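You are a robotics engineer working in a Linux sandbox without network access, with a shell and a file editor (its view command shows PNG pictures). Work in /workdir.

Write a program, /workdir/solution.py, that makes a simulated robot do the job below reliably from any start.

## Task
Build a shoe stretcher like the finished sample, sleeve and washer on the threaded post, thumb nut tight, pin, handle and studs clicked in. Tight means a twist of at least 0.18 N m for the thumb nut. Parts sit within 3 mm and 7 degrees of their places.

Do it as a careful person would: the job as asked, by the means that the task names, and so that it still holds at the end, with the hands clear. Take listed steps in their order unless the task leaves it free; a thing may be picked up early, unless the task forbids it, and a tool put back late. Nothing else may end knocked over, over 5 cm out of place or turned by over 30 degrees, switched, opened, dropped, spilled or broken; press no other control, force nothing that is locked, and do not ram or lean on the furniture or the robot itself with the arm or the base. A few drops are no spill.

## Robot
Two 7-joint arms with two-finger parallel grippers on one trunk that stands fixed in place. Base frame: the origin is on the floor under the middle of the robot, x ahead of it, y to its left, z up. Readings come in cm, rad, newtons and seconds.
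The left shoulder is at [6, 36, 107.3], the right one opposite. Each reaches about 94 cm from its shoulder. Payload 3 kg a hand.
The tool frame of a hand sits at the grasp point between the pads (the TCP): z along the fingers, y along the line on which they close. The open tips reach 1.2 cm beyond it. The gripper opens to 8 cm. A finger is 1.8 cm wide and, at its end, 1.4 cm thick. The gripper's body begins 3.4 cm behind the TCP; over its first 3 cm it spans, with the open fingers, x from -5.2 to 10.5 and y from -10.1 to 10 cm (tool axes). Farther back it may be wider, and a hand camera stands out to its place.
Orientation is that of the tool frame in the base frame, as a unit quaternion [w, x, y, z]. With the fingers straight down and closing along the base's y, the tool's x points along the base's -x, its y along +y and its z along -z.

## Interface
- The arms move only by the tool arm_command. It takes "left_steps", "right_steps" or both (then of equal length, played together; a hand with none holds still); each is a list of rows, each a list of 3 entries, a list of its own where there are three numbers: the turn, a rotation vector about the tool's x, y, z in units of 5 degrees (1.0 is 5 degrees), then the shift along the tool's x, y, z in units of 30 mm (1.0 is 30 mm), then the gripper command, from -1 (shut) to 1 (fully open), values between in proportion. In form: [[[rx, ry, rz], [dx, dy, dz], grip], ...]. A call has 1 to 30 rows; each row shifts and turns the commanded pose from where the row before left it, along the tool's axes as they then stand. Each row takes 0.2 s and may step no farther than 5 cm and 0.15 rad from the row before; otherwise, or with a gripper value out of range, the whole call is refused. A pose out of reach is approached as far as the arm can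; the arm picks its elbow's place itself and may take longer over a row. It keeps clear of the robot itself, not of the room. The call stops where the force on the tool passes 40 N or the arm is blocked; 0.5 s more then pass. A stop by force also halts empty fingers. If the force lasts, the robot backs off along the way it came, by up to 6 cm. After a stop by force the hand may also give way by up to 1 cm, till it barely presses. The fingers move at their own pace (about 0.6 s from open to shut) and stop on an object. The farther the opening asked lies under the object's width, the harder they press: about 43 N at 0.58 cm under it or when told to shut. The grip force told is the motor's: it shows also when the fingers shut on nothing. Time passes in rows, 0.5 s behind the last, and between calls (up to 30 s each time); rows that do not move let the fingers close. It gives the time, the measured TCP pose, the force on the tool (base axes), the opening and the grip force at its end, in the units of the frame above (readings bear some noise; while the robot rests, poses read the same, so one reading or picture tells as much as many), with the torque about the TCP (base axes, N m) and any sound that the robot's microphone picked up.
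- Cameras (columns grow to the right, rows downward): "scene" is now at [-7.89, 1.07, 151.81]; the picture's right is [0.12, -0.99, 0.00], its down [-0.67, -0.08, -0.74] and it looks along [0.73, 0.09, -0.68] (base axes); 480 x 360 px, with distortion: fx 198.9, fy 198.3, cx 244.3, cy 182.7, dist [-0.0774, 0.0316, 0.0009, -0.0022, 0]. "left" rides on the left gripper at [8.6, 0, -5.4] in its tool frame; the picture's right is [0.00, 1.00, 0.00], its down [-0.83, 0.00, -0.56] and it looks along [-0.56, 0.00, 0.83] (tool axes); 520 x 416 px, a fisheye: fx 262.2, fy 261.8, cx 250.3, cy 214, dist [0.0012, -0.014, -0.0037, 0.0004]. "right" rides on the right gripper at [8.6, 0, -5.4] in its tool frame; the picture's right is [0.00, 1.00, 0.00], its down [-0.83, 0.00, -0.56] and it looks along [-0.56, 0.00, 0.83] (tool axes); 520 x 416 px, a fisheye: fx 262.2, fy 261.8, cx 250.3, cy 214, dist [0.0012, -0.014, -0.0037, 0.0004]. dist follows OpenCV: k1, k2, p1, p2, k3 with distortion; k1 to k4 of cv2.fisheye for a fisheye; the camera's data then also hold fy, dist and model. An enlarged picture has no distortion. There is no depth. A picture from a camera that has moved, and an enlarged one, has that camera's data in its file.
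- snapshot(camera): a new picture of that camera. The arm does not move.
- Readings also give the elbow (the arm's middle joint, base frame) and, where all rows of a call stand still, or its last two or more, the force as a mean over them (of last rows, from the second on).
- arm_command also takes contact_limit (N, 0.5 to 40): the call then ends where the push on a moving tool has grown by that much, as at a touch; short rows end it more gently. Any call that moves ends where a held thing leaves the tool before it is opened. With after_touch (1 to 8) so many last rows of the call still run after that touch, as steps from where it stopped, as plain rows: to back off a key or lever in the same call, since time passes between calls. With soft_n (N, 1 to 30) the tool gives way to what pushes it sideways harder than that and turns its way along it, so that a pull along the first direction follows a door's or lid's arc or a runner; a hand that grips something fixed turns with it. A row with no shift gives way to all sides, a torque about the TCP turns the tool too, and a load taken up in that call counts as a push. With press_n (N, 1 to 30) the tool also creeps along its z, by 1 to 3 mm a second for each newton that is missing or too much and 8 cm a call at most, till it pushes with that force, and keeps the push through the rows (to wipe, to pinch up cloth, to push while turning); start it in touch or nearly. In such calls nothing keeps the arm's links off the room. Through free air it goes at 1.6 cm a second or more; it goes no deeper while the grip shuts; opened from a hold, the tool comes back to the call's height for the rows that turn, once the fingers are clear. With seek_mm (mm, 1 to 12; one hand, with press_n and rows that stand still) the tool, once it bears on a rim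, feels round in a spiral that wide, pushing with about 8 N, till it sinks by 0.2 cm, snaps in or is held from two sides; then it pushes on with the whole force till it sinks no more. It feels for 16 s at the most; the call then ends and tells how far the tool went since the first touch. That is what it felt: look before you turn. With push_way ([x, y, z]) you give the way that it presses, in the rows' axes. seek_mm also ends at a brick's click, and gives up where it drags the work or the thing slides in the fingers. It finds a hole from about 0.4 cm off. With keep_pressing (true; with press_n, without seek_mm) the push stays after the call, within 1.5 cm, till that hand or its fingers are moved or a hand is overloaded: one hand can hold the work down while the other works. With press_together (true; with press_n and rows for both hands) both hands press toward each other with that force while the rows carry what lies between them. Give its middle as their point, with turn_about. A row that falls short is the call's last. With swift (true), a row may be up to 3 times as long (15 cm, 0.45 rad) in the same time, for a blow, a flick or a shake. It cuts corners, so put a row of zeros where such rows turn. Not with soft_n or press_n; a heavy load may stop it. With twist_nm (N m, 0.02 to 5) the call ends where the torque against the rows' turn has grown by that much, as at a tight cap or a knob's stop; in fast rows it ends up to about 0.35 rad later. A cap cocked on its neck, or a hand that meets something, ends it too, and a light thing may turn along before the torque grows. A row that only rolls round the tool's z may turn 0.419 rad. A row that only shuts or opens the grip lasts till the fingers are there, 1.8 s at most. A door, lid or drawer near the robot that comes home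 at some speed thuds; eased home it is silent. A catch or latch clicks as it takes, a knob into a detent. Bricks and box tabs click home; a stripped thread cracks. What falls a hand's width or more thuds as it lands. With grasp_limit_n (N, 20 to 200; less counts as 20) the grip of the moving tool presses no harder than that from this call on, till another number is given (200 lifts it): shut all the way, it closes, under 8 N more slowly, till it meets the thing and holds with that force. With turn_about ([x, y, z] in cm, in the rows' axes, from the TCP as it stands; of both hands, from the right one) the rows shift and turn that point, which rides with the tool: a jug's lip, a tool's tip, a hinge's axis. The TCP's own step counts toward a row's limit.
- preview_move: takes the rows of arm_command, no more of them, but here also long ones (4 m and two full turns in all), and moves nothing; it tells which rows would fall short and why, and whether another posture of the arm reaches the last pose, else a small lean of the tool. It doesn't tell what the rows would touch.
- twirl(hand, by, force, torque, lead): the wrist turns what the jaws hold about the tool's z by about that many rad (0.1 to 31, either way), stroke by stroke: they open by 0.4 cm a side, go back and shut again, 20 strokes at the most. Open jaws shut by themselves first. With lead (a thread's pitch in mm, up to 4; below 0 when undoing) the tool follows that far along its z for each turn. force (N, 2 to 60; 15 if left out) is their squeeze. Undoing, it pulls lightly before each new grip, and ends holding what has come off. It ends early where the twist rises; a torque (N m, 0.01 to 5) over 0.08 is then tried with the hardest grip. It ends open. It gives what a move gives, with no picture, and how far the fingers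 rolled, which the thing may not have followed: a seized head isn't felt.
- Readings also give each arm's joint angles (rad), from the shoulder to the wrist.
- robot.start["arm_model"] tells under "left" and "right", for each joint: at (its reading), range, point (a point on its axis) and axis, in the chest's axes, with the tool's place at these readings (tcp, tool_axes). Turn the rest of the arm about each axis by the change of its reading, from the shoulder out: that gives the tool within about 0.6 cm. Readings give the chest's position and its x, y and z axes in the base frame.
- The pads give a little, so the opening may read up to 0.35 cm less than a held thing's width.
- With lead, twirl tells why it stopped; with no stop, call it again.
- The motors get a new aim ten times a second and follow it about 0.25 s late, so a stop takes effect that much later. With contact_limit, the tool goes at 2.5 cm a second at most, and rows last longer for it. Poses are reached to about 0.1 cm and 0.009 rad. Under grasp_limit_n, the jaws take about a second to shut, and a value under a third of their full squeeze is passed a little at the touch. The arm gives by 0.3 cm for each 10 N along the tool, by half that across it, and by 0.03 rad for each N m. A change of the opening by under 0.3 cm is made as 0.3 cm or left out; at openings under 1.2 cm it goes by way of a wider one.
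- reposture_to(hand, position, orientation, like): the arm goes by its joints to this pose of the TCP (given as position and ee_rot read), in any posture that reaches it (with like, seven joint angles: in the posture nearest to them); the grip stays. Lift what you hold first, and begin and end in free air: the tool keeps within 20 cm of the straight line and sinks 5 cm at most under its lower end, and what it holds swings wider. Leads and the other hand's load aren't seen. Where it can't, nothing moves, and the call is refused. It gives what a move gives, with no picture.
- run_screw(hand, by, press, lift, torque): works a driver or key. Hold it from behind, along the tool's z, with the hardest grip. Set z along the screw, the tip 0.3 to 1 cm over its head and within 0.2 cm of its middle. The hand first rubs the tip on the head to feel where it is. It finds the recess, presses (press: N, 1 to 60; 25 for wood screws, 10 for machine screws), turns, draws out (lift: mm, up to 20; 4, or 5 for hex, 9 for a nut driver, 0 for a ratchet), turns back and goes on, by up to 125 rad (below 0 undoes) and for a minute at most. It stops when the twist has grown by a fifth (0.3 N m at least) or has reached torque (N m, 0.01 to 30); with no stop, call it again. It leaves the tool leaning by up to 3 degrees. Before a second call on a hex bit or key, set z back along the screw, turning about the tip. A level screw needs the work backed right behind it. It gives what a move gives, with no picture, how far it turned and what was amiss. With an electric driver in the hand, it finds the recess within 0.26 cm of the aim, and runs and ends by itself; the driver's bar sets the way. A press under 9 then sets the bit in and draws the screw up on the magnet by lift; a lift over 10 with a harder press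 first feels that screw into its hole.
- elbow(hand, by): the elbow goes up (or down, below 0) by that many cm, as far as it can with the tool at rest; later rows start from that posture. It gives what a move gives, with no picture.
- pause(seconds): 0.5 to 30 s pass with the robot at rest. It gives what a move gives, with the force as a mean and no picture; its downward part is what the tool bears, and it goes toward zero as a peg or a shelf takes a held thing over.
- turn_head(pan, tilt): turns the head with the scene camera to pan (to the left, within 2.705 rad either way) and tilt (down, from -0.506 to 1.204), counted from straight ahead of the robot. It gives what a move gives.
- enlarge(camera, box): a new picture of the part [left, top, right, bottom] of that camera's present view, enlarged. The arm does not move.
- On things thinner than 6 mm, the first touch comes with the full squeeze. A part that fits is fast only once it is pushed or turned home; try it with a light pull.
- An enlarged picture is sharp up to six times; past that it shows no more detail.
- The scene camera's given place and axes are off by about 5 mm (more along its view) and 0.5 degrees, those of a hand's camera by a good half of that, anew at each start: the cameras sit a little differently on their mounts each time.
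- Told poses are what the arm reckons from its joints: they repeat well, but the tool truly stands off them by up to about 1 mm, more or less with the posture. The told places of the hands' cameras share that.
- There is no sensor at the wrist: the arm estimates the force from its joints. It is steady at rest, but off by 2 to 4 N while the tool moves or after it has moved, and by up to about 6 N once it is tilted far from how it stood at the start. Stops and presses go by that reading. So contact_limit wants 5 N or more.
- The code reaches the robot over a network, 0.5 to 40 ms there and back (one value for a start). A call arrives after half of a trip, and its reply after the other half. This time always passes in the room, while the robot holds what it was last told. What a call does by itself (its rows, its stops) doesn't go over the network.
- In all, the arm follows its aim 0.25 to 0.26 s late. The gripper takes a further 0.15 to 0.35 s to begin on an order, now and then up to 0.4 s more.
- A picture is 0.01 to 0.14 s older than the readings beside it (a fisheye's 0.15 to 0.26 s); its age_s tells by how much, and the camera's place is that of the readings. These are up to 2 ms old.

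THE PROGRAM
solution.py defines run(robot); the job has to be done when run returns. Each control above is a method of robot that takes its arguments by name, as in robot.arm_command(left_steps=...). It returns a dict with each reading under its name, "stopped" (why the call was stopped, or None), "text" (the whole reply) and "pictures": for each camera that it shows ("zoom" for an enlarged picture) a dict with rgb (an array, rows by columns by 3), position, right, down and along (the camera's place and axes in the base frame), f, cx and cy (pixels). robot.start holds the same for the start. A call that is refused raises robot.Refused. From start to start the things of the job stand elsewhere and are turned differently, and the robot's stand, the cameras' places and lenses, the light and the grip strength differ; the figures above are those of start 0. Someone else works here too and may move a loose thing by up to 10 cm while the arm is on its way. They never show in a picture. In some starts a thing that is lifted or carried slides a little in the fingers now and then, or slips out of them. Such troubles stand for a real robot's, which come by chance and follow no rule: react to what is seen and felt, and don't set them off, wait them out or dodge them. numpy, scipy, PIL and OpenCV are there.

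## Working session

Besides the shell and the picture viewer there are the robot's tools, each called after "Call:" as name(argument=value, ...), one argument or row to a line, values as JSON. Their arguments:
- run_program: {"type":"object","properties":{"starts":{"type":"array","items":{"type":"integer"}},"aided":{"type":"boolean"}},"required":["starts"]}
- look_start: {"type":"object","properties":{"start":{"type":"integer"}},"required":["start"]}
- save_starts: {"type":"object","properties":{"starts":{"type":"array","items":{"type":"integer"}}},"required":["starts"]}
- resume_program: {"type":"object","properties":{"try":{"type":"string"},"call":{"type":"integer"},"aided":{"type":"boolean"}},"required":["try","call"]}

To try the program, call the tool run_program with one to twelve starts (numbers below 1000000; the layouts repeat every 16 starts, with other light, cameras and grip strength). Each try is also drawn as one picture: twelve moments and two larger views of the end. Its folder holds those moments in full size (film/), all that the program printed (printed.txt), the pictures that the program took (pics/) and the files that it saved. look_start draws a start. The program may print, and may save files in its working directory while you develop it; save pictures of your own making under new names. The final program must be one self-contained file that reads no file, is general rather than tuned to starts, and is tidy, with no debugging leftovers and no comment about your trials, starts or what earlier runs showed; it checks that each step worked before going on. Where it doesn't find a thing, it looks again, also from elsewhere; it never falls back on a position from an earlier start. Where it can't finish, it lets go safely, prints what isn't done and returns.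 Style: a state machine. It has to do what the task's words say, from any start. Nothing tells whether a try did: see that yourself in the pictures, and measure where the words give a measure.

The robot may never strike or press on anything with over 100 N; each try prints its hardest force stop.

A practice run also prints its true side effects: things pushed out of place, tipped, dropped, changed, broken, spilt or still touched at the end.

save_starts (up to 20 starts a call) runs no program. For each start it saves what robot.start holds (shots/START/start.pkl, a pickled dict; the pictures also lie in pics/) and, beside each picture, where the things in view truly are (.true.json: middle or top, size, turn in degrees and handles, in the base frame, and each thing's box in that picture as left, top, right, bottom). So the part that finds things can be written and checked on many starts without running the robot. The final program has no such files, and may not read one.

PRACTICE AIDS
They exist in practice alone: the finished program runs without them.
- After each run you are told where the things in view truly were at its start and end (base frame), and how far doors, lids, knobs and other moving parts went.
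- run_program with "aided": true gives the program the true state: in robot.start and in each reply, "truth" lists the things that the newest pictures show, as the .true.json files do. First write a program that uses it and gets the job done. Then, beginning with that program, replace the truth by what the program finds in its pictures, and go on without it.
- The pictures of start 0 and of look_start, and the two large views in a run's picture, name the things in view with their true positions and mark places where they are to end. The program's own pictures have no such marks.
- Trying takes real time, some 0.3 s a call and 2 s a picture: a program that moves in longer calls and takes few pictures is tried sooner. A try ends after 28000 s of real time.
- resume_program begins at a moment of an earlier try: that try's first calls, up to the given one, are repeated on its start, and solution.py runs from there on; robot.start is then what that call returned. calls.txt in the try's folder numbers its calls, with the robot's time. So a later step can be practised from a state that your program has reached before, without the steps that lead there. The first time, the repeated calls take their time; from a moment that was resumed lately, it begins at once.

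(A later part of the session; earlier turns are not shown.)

```bash
cd /workdir && ls && wc -l src/*.py
```

```text
build.py
dev
pics
runs
shots
solution.py
src
start0
tab.py
tab2.py
    15 src/00_head.py
    90 src/10_geometry.py
   169 src/20_shapes.py
   199 src/25_parts.py
   244 src/30_vision.py
   133 src/32_search.py
    64 src/35_chain.py
    51 src/38_clearance.py
   229 src/40_arm.py
   157 src/50_bench.py
   340 src/60_planner.py
   499 src/80_job.py
  2190 total
```

```bash
cd /workdir && cat src/00_head.py src/10_geometry.py src/20_shapes.py
```

```text
"""Builds a shoe stretcher like the finished sample."""

import contextlib
import functools
import itertools
from collections import namedtuple
from dataclasses import dataclass

import cv2
import numpy as np
from scipy.linalg import block_diag
from scipy.spatial import ConvexHull
from scipy.spatial.transform import Rotation


# ---------------------------------------------------------------- geometry

X, Y, Z = np.eye(3)
SAME = np.eye(4)
DOWN = np.diag([-1.0, 1.0, -1.0, 1.0])


def unit(v):
    return v / (np.linalg.norm(v, axis=-1, keepdims=True) + 1e-12)


def pose(p=(0, 0, 0), R=None):
    T = np.eye(4)
    T[:3, 3] = p
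    if R is not None:
        T[:3, :3] = R
    return T


def turn(v):
    """The pose that only turns, by the rotation vector v."""
    return pose(R=cv2.Rodrigues(np.asarray(v, float))[0])


def rotvec(T):
    return Rotation.from_matrix(T[:3, :3]).as_rotvec()


def inverse(T):
    return pose(-T[:3, :3].T @ T[:3, 3], T[:3, :3].T)


def apply(T, points):
    return np.asarray(points, float) @ T[:3, :3].T + T[:3, 3]


def about(point, v):
    """The motion that turns by the rotation vector v round a point."""
    return pose(point) @ turn(v) @ pose(-np.asarray(point, float))


def angle_between(a, b):
    return np.arctan2(np.linalg.norm(np.cross(a, b)), np.dot(a, b))


def swing(a, b):
    """The shortest rotation vector that takes direction a to direction b."""
    return unit(np.cross(a, b)) * angle_between(a, b)


def wrap(angle, period=2 * np.pi):
    return (angle + period / 2) % period - period / 2


def yaw_of(T):
    return np.arctan2(T[1, 0] - T[0, 1], T[0, 0] + T[1, 1])


def flat(x, y, z, yaw):
    return pose((x, y, z)) @ turn(Z * yaw)


def raised(T, height):
    return pose(Z * height) @ T


def blend(A, B, share):
    return pose(A[:3, 3] + share * (B[:3, 3] - A[:3, 3]),
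                (A @ turn(share * rotvec(inverse(A) @ B)))[:3, :3])


def apart(A, B):
    """Distance and angle between two poses."""
    return np.linalg.norm(A[:3, 3] - B[:3, 3]), np.linalg.norm(rotvec(inverse(A) @ B))


def nearest(poses, T):
    """Of the poses, the one that is turned least from T."""
    return min(poses, key=lambda P: apart(P, T)[1])


def spread(poses, points):
    """The points as each of the poses places them."""
    return points @ poses[:, :3, :3].transpose(0, 2, 1) + poses[:, None, :3, 3]


def placed(T, bodies):
    return [(shape, T @ P) for shape, P in bodies]


# ---------------------------------------------------------------- shapes

WOOD, BRASS, RED, BLUE, STEEL, BLACK = range(6)


def box(xs, ys, zs):
    return np.array(list(itertools.product(xs, ys, zs)), float)


def in_box(points, low, high):
    return ((points > low) & (points < high)).all(-1)


def circle(radius, z, x=0.0, y=0.0, sides=24):
    a = np.arange(sides) * 2 * np.pi / sides
    return np.stack([x + radius * np.cos(a), y + radius * np.sin(a), np.full(sides, z)], 1)


def lathe(profile, x=0.0, y=0.0, sides=24):
    """The corners of a round solid, from its (radius, height) pairs."""
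    return np.vstack([circle(r, z, x, y, sides) for r, z in profile])


class Shape:
    """A rigid thing: convex solids (corners, material) and the rims of its
    holes (outline, normal, material), with points along all their edges."""

    SPACING = 0.15

    def __init__(self, solids, rims=()):
        self.corners = np.vstack([s[0] for s in solids] + [r[0] for r in rims])
        self.solids, self.rims, edges, first = [], rims, [], 0
        for owner, (corners, material) in enumerate(solids):
            hull = ConvexHull(corners)
            self.solids.append((corners, np.unique(hull.equations.round(5), axis=0), material))
            normals = hull.equations[:, :3]
            for i, (face, neighbours) in enumerate(zip(hull.simplices, hull.neighbors)):
                for k, j in enumerate(neighbours):
                    if i < j and normals[i] @ normals[j] < 0.99999:
                        edges.append((first + face[k - 1], first + face[k - 2],
                                      normals[i], normals[j], material, owner))
            first += len(corners)
        for outline, normal, material in rims:
            edges += [(first + k, first + (k + 1) % len(outline), normal, normal, material, -1)
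                      for k in range(len(outline))]
            first += len(outline)
        self._sample_edges(*(np.array(column) for column in zip(*edges)))
        self.low, self.high = self.corners.min(0), self.corners.max(0)
        self.middle = (self.low + self.high) / 2
        self.radius = np.linalg.norm(self.corners - self.middle, axis=1).max()

    def _sample_edges(self, a, b, side_a, side_b, material, owner):
        span = self.corners[b] - self.corners[a]
        length = np.linalg.norm(span, axis=1)
        count = np.ceil(length / self.SPACING).astype(int)
        edge = np.repeat(np.arange(len(a)), count)
        share = np.concatenate([(np.arange(n) + 0.5) / n for n in count])
        points = self.corners[a[edge]] + share[:, None] * span[edge]
        outside = np.ones(len(points), bool)
        for k, (_, planes, _) in enumerate(self.solids):
            buried = (points @ planes[:, :3].T + planes[:, 3]).max(1) < 0.005
            outside &= ~buried | (owner[edge] == k) | (owner[edge] < 0)
        edge = edge[outside]
        self.anchors = a[edge], b[edge], share[outside]  #DEV
        self.points, self.tangents = points[outside], unit(span)[edge]
        self.sides = side_a[edge], side_b[edge]
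        self.lengths, self.materials = (length / count)[edge], material[edge]
        self.owners, self.on_rim = owner[edge], owner[edge] < 0
        self.sharp = self.on_rim | ((side_a * side_b).sum(1)[edge] < 0.62)

    def probe(self, points, margin):
        """The material that lies within the margin of each point, or -1."""
        found = np.full(len(points), -1)
        near = np.flatnonzero(in_box(points, self.low - margin, self.high + margin))
        for corners, planes, material in self.solids if len(near) else ():
            close = near[in_box(points[near], corners.min(0) - margin, corners.max(0) + margin)]
            found[close[(points[close] @ planes[:, :3].T + planes[:, 3]).max(1) < margin]] = material
        return found


# The frame's own axes: the origin on the table under the post, y toward the toe.
PLATE_TOP, RAIL_TOP, POST_TOP, DOWEL_TOP = 0.3, 1.8, 4.83, 3.73
DOWEL_X, STUD_X, STUD_Y = 1.9, 1.7, 4.2
PIN_Y, HANDLE_Y, RAIL_TIP_Y = -12.5, -17.6, -18.9


def frame_shape():
    sheet = (PLATE_TOP - 0.04, PLATE_TOP - 0.01)
    solids = [box((-2.49, 2.49), (-2.99, 4.98), sheet),
              box((-1.1, 1.1), (-8.47, -2.99), sheet),
              box((-0.69, 0.69), (-3.98, -2.62), (sheet[1], 1.26)),
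              np.vstack([box((-0.69, 0.69), (-18.44, -2.62), (1.26, RAIL_TOP)),
                         box((-0.4, 0.4), (RAIL_TIP_Y,), (1.4, 1.66))]),
              box((-1.08, 1.08), (-9.94, -9.51), (0.96, 2.18)),
              lathe([(0.29, sheet[1]), (0.29, POST_TOP - 0.16), (0.205, POST_TOP)], sides=16)]
    for side in (-1, 1):
        for x, y, top in ((DOWEL_X, 0, DOWEL_TOP), (STUD_X, STUD_Y, 1.21)):
            solids.append(lathe([(0.3, sheet[1]), (0.3, top - 0.22), (0.183, top)], side * x, y, 16))
    return Shape([(corners, STEEL) for corners in solids],
                 [(circle(0.373, RAIL_TOP, 0, y), Z, STEEL) for y in (PIN_Y, HANDLE_Y)])


def bores(radius, height, places, material):
    """The rims at both ends of upright holes."""
    return [(circle(radius, z, x, y), normal, material)
            for x, y in places for z, normal in ((height, Z), (0, -Z))]


def ring_shape(radius, height, bore, material):
    return Shape([(lathe([(radius, 0), (radius, height)]), material)],
                 bores(bore, height, [(0, 0)], material))


def toe_shape(side):
    sections = []
    for y, outer in zip((-1.8, -0.3, 0.6, 1.5, 2.4, 3.4, 4.4, 5.4, 6.0, 7.3, 8.6, 9.98),
                        (2.99, 3.0, 3.23, 3.42, 3.53, 3.47, 3.27, 3.01, 2.77, 2.1, 1.37, 0.62)):
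        inner = np.interp(y, (-1.8, 9.98), (0.93, 0.12))
        top = np.interp(y, (6.0, 9.98), (2.8, 0.84))
        sections.append([(side * (inner + (outer - inner) * out), y, top * up) for out, up in (
            (0, 0), (0, 1), (1.008, 0), (1.0, 0.42), (0.951, 0.7), (0.77, 1))])
    sections = np.array(sections)
    return Shape([(piece.reshape(-1, 3), WOOD) for piece in (sections[:2], sections[1:])],
                 bores(0.351, 2.8, [(side * DOWEL_X, 0), (side * STUD_X, STUD_Y)], WOOD))


def heel_shape():
    corners = [(side * half * narrowing, y, z) for side in (-1, 1)
               for y, half in ((-2.5, 1.23), (-2, 1.71), (-1.3, 2.08), (-0.4, 2.295), (2.5, 2.3))
               for z, narrowing in ((0, 1), (2.0, 1), (3.03, 0.963), (4.0, 0.752))]
    mouths = [(np.array([(-0.776, y, 1.2), (0.776, y, 1.2), (0.776, y, 1.89), (-0.776, y, 1.89)]),
               Y * np.sign(y), WOOD) for y in (-2.5, 2.5)]
    return Shape([(np.array(corners), WOOD)], [(circle(0.358, 4.0), Z, WOOD)] + mouths)


def shank(top, length):
    return lathe([(0.29, top), (0.29, top - length + 0.19), (0.175, top - length)], sides=16)


def handle_shape():
    bar = lathe([(0.6, -3.2), (0.802, -2.89), (0.802, 2.89), (0.6, 3.2)])[:, [2, 0, 1]]
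    return Shape([(bar, WOOD), (lathe([(0.396, -2.39), (0.396, 0)], sides=16), STEEL),
                  (lathe([(0.646, -3.0), (0.646, -2.6), (0.396, -2.39)], sides=16), STEEL),
                  (shank(-3.0, 1.2), STEEL)])


SHAPES = {
    "frame": frame_shape(),
    "sleeve": ring_shape(0.704, 2.7, 0.344, BRASS),
    "left toe": toe_shape(-1),
    "right toe": toe_shape(1),
    "bridge": Shape([(box((-2.69, 2.69), (-0.89, 0.89), (0, 0.35)), BLUE)],
                    bores(0.382, 0.35, [(-DOWEL_X, 0), (0, 0), (DOWEL_X, 0)], BLUE)),
    "washer": ring_shape(0.9, 0.25, 0.35, STEEL),
    "nut": Shape([(lathe([(1.4, 0.5), (1.4, 1.4)], sides=12), BRASS),
                  (lathe([(0.7, 0), (0.7, 0.5)]), BRASS)], bores(0.328, 1.4, [(0, 0)], BRASS)),
    "heel": heel_shape(),
    "pin": Shape([(lathe([(0.845, 0), (0.845, 1.03), (0.756, 1.19)]), BLACK),
                  (shank(0, 2.8), STEEL)]),
    "handle": handle_shape(),
    "stud": Shape([(lathe([(0.897, 0), (0.897, 0.7), (0.66, 1.055), (0.36, 1.185)]), RED),
                   (shank(0, 0.9), RED)]),
    "peg block": Shape([(box((-13.45, 13.45), (-1.79, 1.79), (0, 2.2)), WOOD),
                        (box((10.55, 11.75), (-1.79, 1.79), (2.2, 2.9)), WOOD)],
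                       [(circle(0.37, 2.2, x), Z, WOOD) for x in (4.5, -2.0, -6.8, -11.5)]),
    "rest block": Shape([(box((-1.49, 1.49), (-1.99, 1.99), (0, 1.2)), WOOD)]),
}
```

```bash
cd /workdir && cat src/25_parts.py
```

```text
# ---------------------------------------------------------------- parts

TABLE = 76.0
TILTS = (0, 15, -15, -23, 30, -30, 45)
PAD_MIDDLE, PAD_HALF = 0.33, 0.88
AROUND = np.array([turn(Z * k * np.pi / 6) for k in range(12)])

# The tool's pose in a part's axes, the width between the pads, how much the grasp
# is disliked, and whether the fingertips have to feel for what the part lies on.
Grasp = namedtuple("Grasp", "tool width cost shallow")


def grasps(width, xy, floor, yaws, tilts=TILTS, rest=SAME, cost=0.0):
    """Grasps from above on a part at rest, with the fingertips down to the height floor."""
    result = []
    for yaw, tilt in itertools.product(np.radians(yaws), np.radians(tilts)):
        height = floor + PAD_HALF * (np.cos(tilt) + abs(np.sin(tilt)))
        tool = flat(*xy, height, yaw) @ DOWN @ turn(Y * tilt) @ pose(-Z * PAD_MIDDLE)
        result.append(Grasp(inverse(rest) @ tool, width, cost, 0 < floor < 0.1))
    return tuple(result)


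@dataclass(eq=False)
class Kind:
    """What is known beforehand about a thing."""

    shape: Shape
    turns: int = 1                     # it is the same so many times in a turn about its z
    smooth: bool = False               # such a turn cannot be seen at all
    rests: tuple = (SAME,)             # how it may lie on the table
    landings: tuple = ((SAME, SAME),)  # how it may be let go there, and how it then lies
    spare: bool = True                 # it may be laid aside to make room
    grasps: tuple = ()
    seat: tuple = None                 # its place in the frame's axes
    way: tuple = (0, 0, 1)             # from where it comes to its seat
    entry: float = 0.0                 # how far from its seat it meets the frame
    loose: float = 0.0                 # how far from its seat it may be let go
    fastening: str = None

    @property
    def alike(self):
        return AROUND[::12 // self.turns]

    def before_seat(self, distance):
        return pose(self.seat + np.multiply(self.way, distance))

    def way_left(self, T):
        return (T[:3, 3] - self.seat) @ self.way

    def leeway(self, T, shift, spin, axes=SAME):
        """The freedom of a fit near the pose T, without the turn that cannot be seen."""
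        basis = freedom(shift, spin, axes)
        basis[3:] -= self.smooth * np.outer(T[:3, 2], T[:3, 2]) @ basis[3:]
        return basis

    def resting_leeway(self, T, shift, rise):
        spin = min(75 * shift / self.shape.radius, 10)
        if T[2, 2] > 0.9995:
            return self.leeway(T, (shift, shift, rise), (0.25, 0.25, spin))
        return self.leeway(T, (shift, shift, max(rise, 0.12)), (4, 4, spin))


def on_side(height, dip=0.0):
    """A round part on its side, its top toward x, its foot dipped by some degrees."""
    return pose(Z * height) @ turn(Y * np.radians(90 - dip))


def toe_kind(name, side):
    def across(skew):
        return side * skew - 90, side * skew + 90

    return Kind(SHAPES[name], seat=(0, 0, PLATE_TOP), entry=DOWEL_TOP - PLATE_TOP, loose=0.25,
                grasps=grasps(2.9, (side * 2.05, 2.9), 1.2, across(4))
                + grasps(2.1, (side * 1.95, -1.8), 1.7, across(2), (0,), cost=1.5)
                + grasps(2.1, (side * 1.95, -1.95), 1.7, across(2), (15, -15), cost=3.0))


def peg_kind(name, width, floor, side, head, **more):
    """A round part that is taken by its head, upright or from its side."""
    return Kind(SHAPES[name], 12, True, **more,
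                grasps=grasps(width, (0, 0), floor, (0,))
                + grasps(width, (head, 0), 0.12, (0, 180), (0, -15, -27, 30, 45), side, 1.0))


def handle_kind():
    def resting(height, dip, lean=0.0):
        return pose(Z * height) @ turn(Y * np.radians(lean)) @ turn(X * np.radians(90 - dip))

    lying, propped = resting(0.8, 3), resting(2.5, 33)
    leaning = [resting(height, dip, side * lean) for side in (-1, 1)
               for height, dip, lean in ((1.5, 14, 13), (2.3, 33, 26))]
    holds = grasps(1.6, (0, 0), -0.7, (0,)) + grasps(6.4, (0, 0), 0.2, (90, -90), (0, -22, 30), lying)
    for x in (-1.9, 1.9):
        holds += grasps(1.6, (x, 0), 0.2, (0, 180), (0, -22, 30), lying)
        holds += grasps(1.6, (1.55 * x, 0), 0.3, (0, 180), (0, -22, 30), lying, cost=1.5)
        holds += grasps(1.6, (x, 0), 1.9, (0, 180), (0, -25, 25), propped)
    return Kind(SHAPES["handle"], 2, rests=(lying, propped, *leaning), grasps=holds,
                landings=((lying, lying), (propped, lying)), seat=(0, HANDLE_Y, RAIL_TOP + 3.0),
                entry=1.2, loose=0.3, fastening="click")


def stud_kind(side):
    return peg_kind("stud", 1.8, 0.13, on_side(0.9), 0.8, rests=(on_side(0.9), on_side(0.75, 37)),
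                    landings=(), spare=False, seat=(side * STUD_X, STUD_Y, 3.1), entry=0.9, loose=0.5,
                    fastening="click")


# The parts in the order in which they go on the frame.
PARTS = {
    "sleeve": peg_kind("sleeve", 1.4, 1.5, on_side(0.7), 2.2, rests=(SAME, on_side(0.7)),
                       seat=(0, 0, PLATE_TOP), entry=POST_TOP - PLATE_TOP, loose=2.2),
    "right toe": toe_kind("right toe", 1),
    "left toe": toe_kind("left toe", -1),
    "bridge": Kind(SHAPES["bridge"], 2, rests=(SAME, pose(Z * 1.2)),
                   grasps=grasps(5.4, (0, 0), -0.2, (90,), TILTS[:-1])
                   + grasps(1.8, (0, 0), 0.06, (0,), (0,), cost=1.5)
                   + grasps(5.4, (0, 0), 0.06, (90,), (0,), cost=2.0),
                   seat=(0, 0, 3.1), entry=POST_TOP - 3.1, loose=0.4),
    "washer": Kind(SHAPES["washer"], 12, True, rests=(SAME, pose(Z * 2.2)),
                   grasps=grasps(1.8, (0, 0), -0.25, (0,), TILTS[:-1])
                   + grasps(1.8, (0, 0), 0.05, (0,), (0,), cost=2.0),
                   seat=(0, 0, 3.45), entry=POST_TOP - 3.45, loose=0.6),
    "nut": Kind(SHAPES["nut"], 12, grasps=grasps(2.7, (0, 0), 0.4, (15,)),
                seat=(0, 0, 3.7), entry=POST_TOP - 3.7, loose=0.75, fastening="thread"),
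    "heel": Kind(SHAPES["heel"], grasps=grasps(4.6, (0, 0.6), 1.3, (90, -90))
                 + grasps(5.0, (0, 0), 2.4, (0, 180), cost=1.0),
                 seat=(0, PIN_Y, 0), way=(0, -1, 0), entry=PIN_Y + 2.5 - RAIL_TIP_Y),
    "pin": peg_kind("pin", 1.7, 0.15, on_side(0.84, 6), 0.7, rests=(on_side(0.84, 6),), landings=(), spare=False,
                    seat=(0, PIN_Y, 4.0), entry=2.8, loose=1.2, fastening="click"),
    "handle": handle_kind(),
    "right stud": stud_kind(1),
    "left stud": stud_kind(-1),
}


def assembly(before=None):
    """The frame with the parts that come before the named one, or with all."""
    names = itertools.takewhile(lambda name: name != before, PARTS)
    return [(SHAPES["frame"], SAME)] + [(PARTS[name].shape, pose(PARTS[name].seat)) for name in names]


def joined(bodies):
    """Several bodies as one thing."""
    return Kind(Shape([(apply(T, corners), material) for shape, T in bodies
                       for corners, _, material in shape.solids]))


@functools.lru_cache(maxsize=None)
def stage(before=None):
    return joined(assembly(before))


FIXED = {
    "sample": stage(),
    "peg block": Kind(SHAPES["peg block"]),
    "rest block": Kind(SHAPES["rest block"], 2),
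}
KINDS = {
    **FIXED,
    "frame": Kind(SHAPES["frame"], grasps=grasps(1.4, (0, -5.2), 0.7, (90, -90))
                  + grasps(1.4, (0, -7.7), 0.7, (90, -90), cost=1.0)
                  + grasps(0.6, (0, 0), 2.9, (0, 20, -20, 160, 180, 200), cost=2.0)),
    **PARTS,
}

# How one hand may hold the rail while the other turns the nut, and the room that that one sweeps.
RAIL_HOLDS = grasps(1.4, (0, -17.0), 0.7, (90,), (-10, -20, -30)) + grasps(1.4, (0, -17.0), 0.7, (-90,), (45,))
HAND_ROOM = Shape([(lathe([(11.5, 0), (11.5, 3)]), BLACK)])
TURNING_ROOM = Shape([(lathe([(4.8, 4.0), (10.5, 8.8), (10.5, 35)]), BLACK)])

# Where things are kept while they wait: on what, and at which pose in its axes.
STUD_HOLES = [("peg block", pose((x, 0, 2.2))) for x in (-6.8, -11.5)]
HOMES = {
    "washer": [("peg block", pose((11.2, 0, 2.9)))],
    "pin": [("peg block", pose((-2.0, 0, 2.8)))],
    "handle": [("peg block", pose((4.5, 0, 5.2)) @ T) for T in AROUND[:6]],
    "right stud": STUD_HOLES,
    "left stud": STUD_HOLES[::-1],
    "rest block": [("bridge", pose(-Z * 1.2))],
}


@functools.lru_cache(maxsize=None)
def stocked_block(*names):
    return joined([(SHAPES["peg block"], SAME)] + [(PARTS[name].shape, HOMES[name][0][1]) for name in names])


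# What stands in line with the sample and behind it, in its axes: its sign, the
# stacks of shoe boxes, and the things on the desk.
BACKDROP = Shape([(box((-1.1, 3.1), (-31.6, -22.4), (0, 3.6)), BLACK),
                  (box((-1.0, 30), (-110, -34), (0, 27.5)), BLACK),
                  (box((6, 30), (-34, 16), (0, 6)), BLACK)])

# The room that the work takes on the table, in the frame's axes, and points all over it.
WORK_ROOM = Shape([(box((-5.5, 5.5), (-24.5, 10.5), (0, 3)), BLACK)])
WORK_ZONE = np.vstack([box(np.linspace(-3.6, 3.6, 7), np.linspace(-2, 10, 11), [0.9]),
                       box(np.linspace(-3.2, 3.2, 6), np.linspace(-24, -3, 19), [0.9])])
```

```bash
cd /workdir && cat src/30_vision.py src/32_search.py
```

```text
# ---------------------------------------------------------------- pictures

WAYS = 10


class Picture:
    """One picture with its lens and the pose of its camera."""

    OPPONENT = np.array([[0.33, 0.40, 0.27], [0.55, 0.25, -0.80], [0.5, -0.5, 0.0]], np.float32)

    def __init__(self, data):
        axes = Rotation.from_matrix(np.array([data["right"], data["down"], data["along"]]).T)
        self.camera = pose(data["position"], axes.as_matrix())
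        self.tool, self.hand, self.load = None, [], []
        self.focal = np.array([data["f"], data.get("fy", data["f"])])
        self.centre = np.array([data["cx"], data["cy"]])
        self.fisheye = data["dist"] if data.get("model") == "fisheye" else None
        self.rgb = np.asarray(data["rgb"], np.float32)
        self.size = np.array(self.rgb.shape[1::-1])
        self.tones = cv2.GaussianBlur(self.rgb @ self.OPPONENT.T, (0, 0), 0.8)

    def project(self, points):
        q = (points - self.camera[:3, 3]) @ self.camera[:3, :3]
        if self.fisheye is None:
            return q[..., :2] / np.maximum(q[..., 2:], 0.1) * self.focal + self.centre
        off = np.linalg.norm(q[..., :2], axis=-1, keepdims=True) + 1e-9
        angle = np.arctan2(off, q[..., 2:])
        bent = angle * np.polyval([*self.fisheye[::-1], 1], np.minimum(angle, 1.3) ** 2)
        return q[..., :2] / off * bent * self.focal + self.centre

    def holds(self, pixels, margin=3):
        return ((pixels > margin) & (pixels < self.size - 1 - margin)).all(-1)

    def scale(self, point):
        """Pixels to the centimetre at a point."""
        return self.focal[0] / np.linalg.norm(point - self.camera[:3, 3])

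    def edge_distance(self):
        """For each way that an edge may run, every pixel's distance from such an edge."""
        gx, gy = (cv2.Sobel(self.tones, -1, dx, 1 - dx) / 8 for dx in (1, 0))
        xx, xy, yy = (gx * gx).sum(2), (gx * gy).sum(2), (gy * gy).sum(2)
        slope, angle = np.sqrt(xx + yy), 0.5 * np.arctan2(2 * xy, xx - yy)
        floor = 0.8 + 2.5 * np.percentile(slope[::3, ::3], 35)
        edges = cv2.Canny(np.int16(32 * slope * np.cos(angle)), np.int16(32 * slope * np.sin(angle)),
                          32 * floor, 52 * floor, L2gradient=True) > 0
        maps = []
        for k in range(WAYS):
            chosen = edges.copy()
            chosen[edges] = np.abs(wrap(angle[edges] - k * np.pi / WAYS, np.pi)) < 0.36
            maps.append(cv2.distanceTransform(np.uint8(~chosen), cv2.DIST_L2, 3))
        return np.minimum(maps, 60).astype(np.float16)

    def edge_gaps(self, pixels, normals):
        ways = np.round(np.arctan2(normals[:, 1], normals[:, 0]) * WAYS / np.pi).astype(int) % WAYS
        index = np.clip(pixels + 0.5, 0, self.size - 1).astype(int)
        return self.edge_distance[ways, index[..., 1], index[..., 0]].astype(np.float32)


def sample(image, pixels):
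    grid = np.asarray(pixels, np.float32).reshape(-1, *pixels.shape[-2:])
    values = cv2.remap(image, grid, None, cv2.INTER_LINEAR, borderMode=cv2.BORDER_REPLICATE)
    return values.reshape(pixels.shape[:-1] + image.shape[2:])


def hidden(points, eye, bodies, slack=0.02):
    """Which of the points the bodies, pairs of shape and pose, hide from the eye."""
    result = np.zeros(len(points), bool)
    for shape, T in bodies:
        back = inverse(T)
        local, lens = apply(back, points), apply(back, eye)
        rays = unit(local - lens)
        for corners, planes, _ in shape.solids:
            middle = corners.mean(0)
            passing = np.linalg.norm(np.cross(rays, middle - lens), axis=1)
            near = np.flatnonzero(
                ~result & (passing < np.linalg.norm(corners - middle, axis=1).max()))
            here = local[near] @ planes[:, :3].T + planes[:, 3] + slack
            there = planes[:, :3] @ lens + planes[:, 3] + slack
            crossing = here / (here - there + 1e-12)
            enter = np.where(here > 0, np.where(there > 0, 2.0, crossing), 0.0).max(1)
            leave = np.where((here <= 0) & (there > 0), crossing, 1.0).min(1)
            result[near] = enter < leave
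    return result


class Outline:
    """The edges of some bodies that a picture should show."""

    def __init__(self, picture, bodies, others=(), spacing=3.0):
        eye = picture.camera[:3, 3]
        columns = []
        for shape, T in bodies:
            to_eye = unit(apply(inverse(T), eye) - shape.points)
            a, b = ((side * to_eye).sum(1) for side in shape.sides)
            border = (a > 0) != (b > 0)
            shown = np.flatnonzero(border | (shape.sharp & (np.minimum(a, b) > 0.12)))
            seen_length = shape.lengths[shown] * np.linalg.norm(
                np.cross(shape.tangents[shown], to_eye[shown]), axis=1)
            run = np.cumsum(seen_length) * picture.scale(apply(T, shape.middle)) / spacing
            shown = shown[np.diff(np.floor(run), prepend=0) > 0]
            outward = shape.sides[0][shown] + shape.sides[1][shown]
            columns.append((apply(T, shape.points[shown]), shape.tangents[shown] @ T[:3, :3].T,
                            outward @ T[:3, :3].T))
        columns = [np.concatenate(column) for column in zip(*columns)]
        free = ~hidden(columns[0], eye, bodies)
        self.whole = max(free.sum(), 1)
        free &= picture.holds(picture.project(columns[0]))
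        free[free] = ~hidden(columns[0][free], eye, others)
        self.points, tangents, outward = (column[free] for column in columns)
        self.picture = picture
        self.pixels = picture.project(self.points)
        along = unit(picture.project(self.points + 0.01 * tangents) - self.pixels)
        normals = along[:, ::-1] * (1, -1)
        out = picture.project(self.points + 0.01 * outward) - self.pixels
        self.normals = normals * np.where((normals * out).sum(1) < 0, -1, 1)[:, None]

    def jacobian(self, pivot):
        """How the pixels move with a shift of the bodies and a turn about the pivot."""
        shift = np.stack([self.picture.project(self.points + 1e-3 * e) - self.pixels
                          for e in np.eye(3)], 2) / 1e-3
        return np.concatenate([shift, np.cross((self.points - pivot)[:, None], shift)], 2)

    def scan(self, reach):
        """Finds the steps in tone that lie across each edge point."""
        offsets = np.arange(-reach - 2, reach + 3, dtype=float)
        lines = self.pixels[:, None] + offsets[:, None] * self.normals[:, None]
        along = (self.normals[:, ::-1] * (1, -1))[:, None]
        tones = sum(sample(self.picture.tones, lines + k * along) for k in (-1.5, 0, 1.5)) / 3
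        slope = np.linalg.norm(tones[:, 2:] - tones[:, :-2], axis=2) / 2
        before, at, after = slope[:, :-2], slope[:, 1:-1], slope[:, 2:]
        floor = 0.6 + 2.0 * np.percentile(slope, 30)
        peak = (at > before) & (at >= after) & (at > floor)
        peak &= at > 0.4 * cv2.dilate(np.ascontiguousarray(at), np.ones((1, 9), np.uint8))
        self.steps = offsets[2:-2] + np.clip(
            0.5 * (before - after) / np.minimum(before - 2 * at + after, -1e-6), -0.5, 0.5)
        self.strength = np.where(peak, at / (at + 2 * floor), 0.0)

    def match(self, moved, width):
        """For edge points moved along their normals: the way left to go, and its weight."""
        left = self.steps - moved[:, None]
        worth = self.strength * np.exp(-0.5 * (left / width) ** 2)
        rows, best = np.arange(len(left)), worth.argmax(1)
        return left[rows, best], worth[rows, best]


def freedom(shift, spin, axes=np.eye(4)):
    """How far a pose may be off: cm along and degrees about the three axes."""
    return block_diag(axes[:3, :3] * shift, axes[:3, :3] * np.radians(spin))


class Fit:
    """Fits the pose of a group of bodies to the edges in pictures.

    A sight is a picture, the bodies as they stand to the pose, and other bodies
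    that may hide them. support is the share of the expected edges that was found,
    seen the share of all edges that were in view."""

    def __init__(self, sights, guess, pivot, basis):
        self.sights, self.guess, self.pivot, self.basis = sights, guess, pivot, basis
        self.pose, self.support, self.seen = guess, 0.0, 0.0
        outlines, best = self._outlines(np.zeros(6)), -np.inf
        self.fewest = 0.7 * sum(len(outline.points) for outline, _ in outlines)
        for state in self._search(outlines) if outlines else ():
            state, support, seen = self._refine(state)
            merit = support - 0.004 * state @ state
            if merit > best:
                best, self.pose, self.support, self.seen = merit, self._pose_at(state), support, seen
            if self.support > 0.93:
                break

    def _pose_at(self, state):
        change = self.basis @ state
        return pose(change[:3]) @ about(self.pivot, change[3:]) @ self.guess

    def _outlines(self, state):
        T, pivot = self._pose_at(state), self.pivot + self.basis[:3] @ state
        outlines = [Outline(picture, [(shape, T @ P) for shape, P in bodies], others)
                    for picture, bodies, others in self.sights]
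        return [(o, o.jacobian(pivot) @ self.basis) for o in outlines if len(o.points) > 8]

    @staticmethod
    def _search(outlines):
        """The few best poses from a random search that narrows round by round."""
        every = max(1, sum(len(o.points) for o, _ in outlines) // 140)
        rows = np.concatenate([(J * o.normals[..., None]).sum(1) for o, J in outlines])
        stiffness, modes = np.linalg.eigh(rows.T @ rows / len(rows))
        stiffness = np.sqrt(np.abs(stiffness))
        random = np.random.default_rng(0)
        states = random.normal(size=(3000, 6)) * random.uniform(0, 1.8, (3000, 1))
        for width in np.geomspace(max(0.3 * np.linalg.norm(stiffness), 2.5), 1.8, 6):
            score = np.concatenate([np.exp(-0.5 * (o.picture.edge_gaps(
                o.pixels[::every] + np.tensordot(states, J[::every], (1, 2)),
                o.normals[::every]) / width) ** 2) for o, J in outlines], 1).mean(1)
            states = states[np.argsort(0.004 * (states ** 2).sum(1) - score)[:400]]
            leaders = distinct(states, states @ modes * stiffness, 1.3 * width, 12)
            steps = random.normal(size=(len(leaders), 90, 6))
            steps[:, 0] = 0
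            steps *= np.minimum(0.45 * width / (stiffness + 1e-9), 0.5)
            states = (leaders[:, None] + steps @ modes.T).reshape(-1, 6)
        return leaders[:3]

    def _refine(self, state):
        for widths in ((3.0, 2.2, 1.6), (2.0, 1.4, 1.2), (1.2, 1.2, 1.2)):
            outlines, begin = self._outlines(state), state
            if not outlines:
                return state, 0.0, 0.0
            for outline, _ in outlines:
                outline.scan(10)
            for width in widths:
                normal, pull, found = np.eye(len(state)), -state, []
                for outline, J in outlines:
                    rows = (J * outline.normals[..., None]).sum(1)
                    slack = np.hypot(1, 0.007 * outline.picture.scale(outline.points[0]))
                    left, weight = outline.match(rows @ (state - begin), width * slack)
                    normal += rows.T @ (rows * weight[:, None]) / slack ** 2
                    pull = pull + rows.T @ (weight * left) / slack ** 2
                    found.append((weight > 0.1) & (np.abs(left) < 1.3 * slack))
                state = state + np.linalg.solve(normal, pull)
        found = np.concatenate(found)
        return (state, found.sum() / max(len(found), self.fewest),
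                len(found) / sum(outline.whole for outline, _ in outlines))


def best_fit(sights, guess, pivot, usual, wide):
    """The fit within the usual freedom, unless the wide one gives a clearly better fit."""
    fit = Fit(sights, guess, pivot, usual)
    if fit.support < 0.88:
        other = Fit(sights, guess, pivot, wide)
        if other.support > fit.support + 0.1:
            note("    wide fit %.2f > %.2f" % (other.support, fit.support))  #DEV
            return other
    return fit


def distinct(items, places, distance, count):
    """The first few items whose places lie a distance apart."""
    free, chosen = np.ones(len(items), bool), []
    while free.any() and len(chosen) < count:
        chosen.append(free.argmax())
        free &= np.linalg.norm(places - places[chosen[-1]], axis=1) > distance
    return items[chosen]


# ---------------------------------------------------------------- search by colour

CELL, LAYER, LAYERS = 0.25, 0.5, 12


def colour_maps(picture):
    """For each material, how well every pixel of a whole picture suits it."""
    rgb = cv2.GaussianBlur(picture.rgb, (0, 0), 0.7)
    width, height = picture.size
    palm = np.median(rgb[-10:, width // 3:-width // 3], axis=(0, 1))
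    r, g, b = np.moveaxis(rgb * palm.mean() / palm + 4, 2, 0)
    table = np.percentile(g[20:height // 2, width // 5:-width // 5], 40)

    def over(value, low, high):
        return np.clip((value - low) / (high - low), 0, 1)

    hue = (g - b) / np.maximum(r - b, 1)
    warm = over(1 - b / r, 0.12, 0.24) * over(hue, 0.33, 0.45) * over(r / table, 0.8, 1.2)
    warm = np.maximum(warm, 0.9 * over(np.minimum(r, g) / np.percentile(r, 99.95), 0.82, 0.9))
    red = over(1 - g / r, 0.35, 0.48) * over(hue, 0.33, 0.2)
    blue = over(1 - r / b, 0.2, 0.32)
    grey = over(np.abs(r - b) / np.maximum(r, b), 0.26, 0.14)
    return np.stack([warm, warm, red, blue, grey * over(g / table, 1.35, 1.9),
                     grey * over(g / table, 2.4, 1.7)], 2).astype(np.float32)


@functools.lru_cache(maxsize=None)
def top_view(kind, rest):
    """Points on the upper side of a resting thing with their materials and weights,
    and points round it with the material that should not show there."""
    corners = apply(kind.rests[rest], kind.shape.corners)
    low, high = corners.min(0), corners.max(0)
    grid = np.stack(np.meshgrid(np.arange(low[0] - 0.9, high[0] + 1, 0.2),
                                np.arange(low[1] - 0.9, high[1] + 1, 0.2),
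                                np.arange(high[2], low[2] - 0.1, -0.1), indexing="ij"), 3)
    solid = kind.shape.probe(apply(inverse(kind.rests[rest]), grid.reshape(-1, 3)), 0.04)
    solid = solid.reshape(grid.shape[:3])
    first = (*np.indices(solid.shape[:2]), (solid >= 0).argmax(2))
    filled = solid[first] >= 0
    points, materials = grid[first][filled], solid[first][filled]
    away = cv2.distanceTransform(np.uint8(~filled), cv2.DIST_L2, 3)
    random = np.random.default_rng(0)
    ring = random.permutation(grid[first][(away > 2.2) & (away < 3.3)])[:40]
    distances = np.linalg.norm(ring[:, None, :2] - points[:, :2], axis=2)
    ring[:, 2] = (points[:, 2] * (distances < 2)).max(1)
    rarity = np.bincount(materials)[materials] ** -0.5
    chosen = random.choice(len(points), 70, p=rarity / rarity.sum())
    return points[chosen], materials[chosen], ring, materials[distances.argmin(1)]


def paint(image, picture, bodies, value):
    """Covers the bodies in an image of the picture's size."""
    for shape, T in bodies:
        for k, (corners, _, _) in enumerate(shape.solids):
            pixels = picture.project(apply(T, np.vstack([corners, shape.points[shape.owners == k]])))
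            outline = cv2.convexHull(pixels.round().astype(np.int32))
            cv2.fillConvexPoly(image, outline, value)
            cv2.polylines(image, [outline], True, value, 2)
    return image


class Overview:
    """The colours of whole pictures, laid out over the table in layers of height."""

    def __init__(self, pictures):
        eyes = np.array([picture.camera[:2, 3] for picture in pictures])
        self.origin = eyes.min(0) - (22, 40)
        xs, ys = (np.arange(a, b, CELL) for a, b in zip(self.origin, eyes.max(0) + (46, 40)))
        heights = TABLE + LAYER * np.arange(LAYERS)
        grid = np.stack(np.meshgrid(heights, xs, ys, indexing="ij"), 3)[..., [1, 2, 0]]
        self.layers = np.zeros(grid.shape[:3] + (BLACK + 1,), np.float32)
        self.views = []
        for picture in pictures:
            pixels = picture.project(grid).astype(np.float32)
            lens = np.zeros(picture.rgb.shape[:2], np.float32)
            cv2.circle(lens, picture.centre.astype(int).tolist(), int(picture.focal[0]), 1, -1)
            weight = (30 / np.linalg.norm(grid - picture.camera[:3, 3], axis=3)) ** 8
            weight *= sample(paint(lens, picture, picture.hand + picture.load, 0), pixels) * picture.holds(pixels, 0)
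            self.views.append((picture, colour_maps(picture), pixels, weight))

    def lay_out(self, materials, known):
        """Fills the layers for some materials; known bodies count neither for nor against."""
        self.layers[:] = 0
        total = 1e-9 + sum(view[3] for view in self.views)
        for picture, colours, pixels, weight in self.views:
            covered = paint(np.zeros(colours.shape[:2], np.uint8), picture, known, 1)
            for material in materials:
                image = np.where(covered, np.float32(0.4), colours[..., material])
                self.layers[..., material] += sample(image, pixels) * weight / total

    def look_up(self, cells, points, materials):
        """The layers' values at points that are counted from each of the cells."""
        steps = np.round(points / (CELL, CELL, LAYER)).astype(int)
        strides = np.array(self.layers.strides) // self.layers.itemsize
        offsets = steps[:, :2] @ strides[1:3] + np.clip(steps[:, 2], 0, LAYERS - 1) * strides[0]
        return self.layers.take((cells @ strides[1:3])[:, None] + offsets + materials, mode="clip")

    def rate(self, kind, rest, cells, move):
        """How well the colours suit a thing that is moved so from each of the cells."""
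        points, materials, ring, ring_materials = top_view(kind, rest)
        ring = apply(move, ring)
        around = np.minimum(self.look_up(cells, ring, ring_materials),
                            self.look_up(cells, ring * (1, 1, 0), ring_materials))
        return self.look_up(cells, apply(move, points), materials).mean(1) - 0.7 * around.mean(1)

    def candidates(self, kind, bench, count):
        """The likeliest poses of a thing among those on the bench, each with its rating."""
        self.lay_out({material for _, _, material in kind.shape.solids}, bench.bodies("backdrop"))
        found = []
        for rest, resting in enumerate(kind.rests):
            points, materials, _, _ = top_view(kind, rest)
            main = np.bincount(materials[materials != BLACK]).argmax()
            own = points[materials == main]
            anchor = own[np.linalg.norm(own - own.mean(0), axis=1).argmin()]
            stride = 1 if kind.shape.radius < 3 else 2
            layer = self.layers[round(anchor[2] / LAYER), ::stride, ::stride, main]
            cells = np.argwhere(layer > 0.4) * stride
            places = np.column_stack([self.origin + cells * CELL, np.full(len(cells), TABLE)])
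            free = bench.vacant(places + Z * (anchor[2] - 0.05))
            cells, places = cells[free], places[free]
            period = 2 * np.pi / (kind.turns if resting[2, 2] > 0.99 else 1)
            for yaw in np.arange(0, period, min(0.6 / kind.shape.radius, 0.27)):
                move = turn(Z * yaw) @ pose(-anchor * (1, 1, 0))
                rating = self.rate(kind, rest, cells, move)
                found += [(rating[k], pose(places[k]) @ move @ resting)
                          for k in np.argsort(-rating)[:60] if rating[k] > 0.4]
        found.sort(key=lambda entry: -entry[0])
        reach = 0.5 * min(kind.shape.radius, 4)
        marks = [np.hstack([apply(T, kind.shape.middle), reach * T[:3, 2],
                            reach * (kind.turns < 3) * T[:3, 0]]) for _, T in found]
        return [found[k] for k in distinct(np.arange(len(found)), np.array(marks), 1.1, count)]
```

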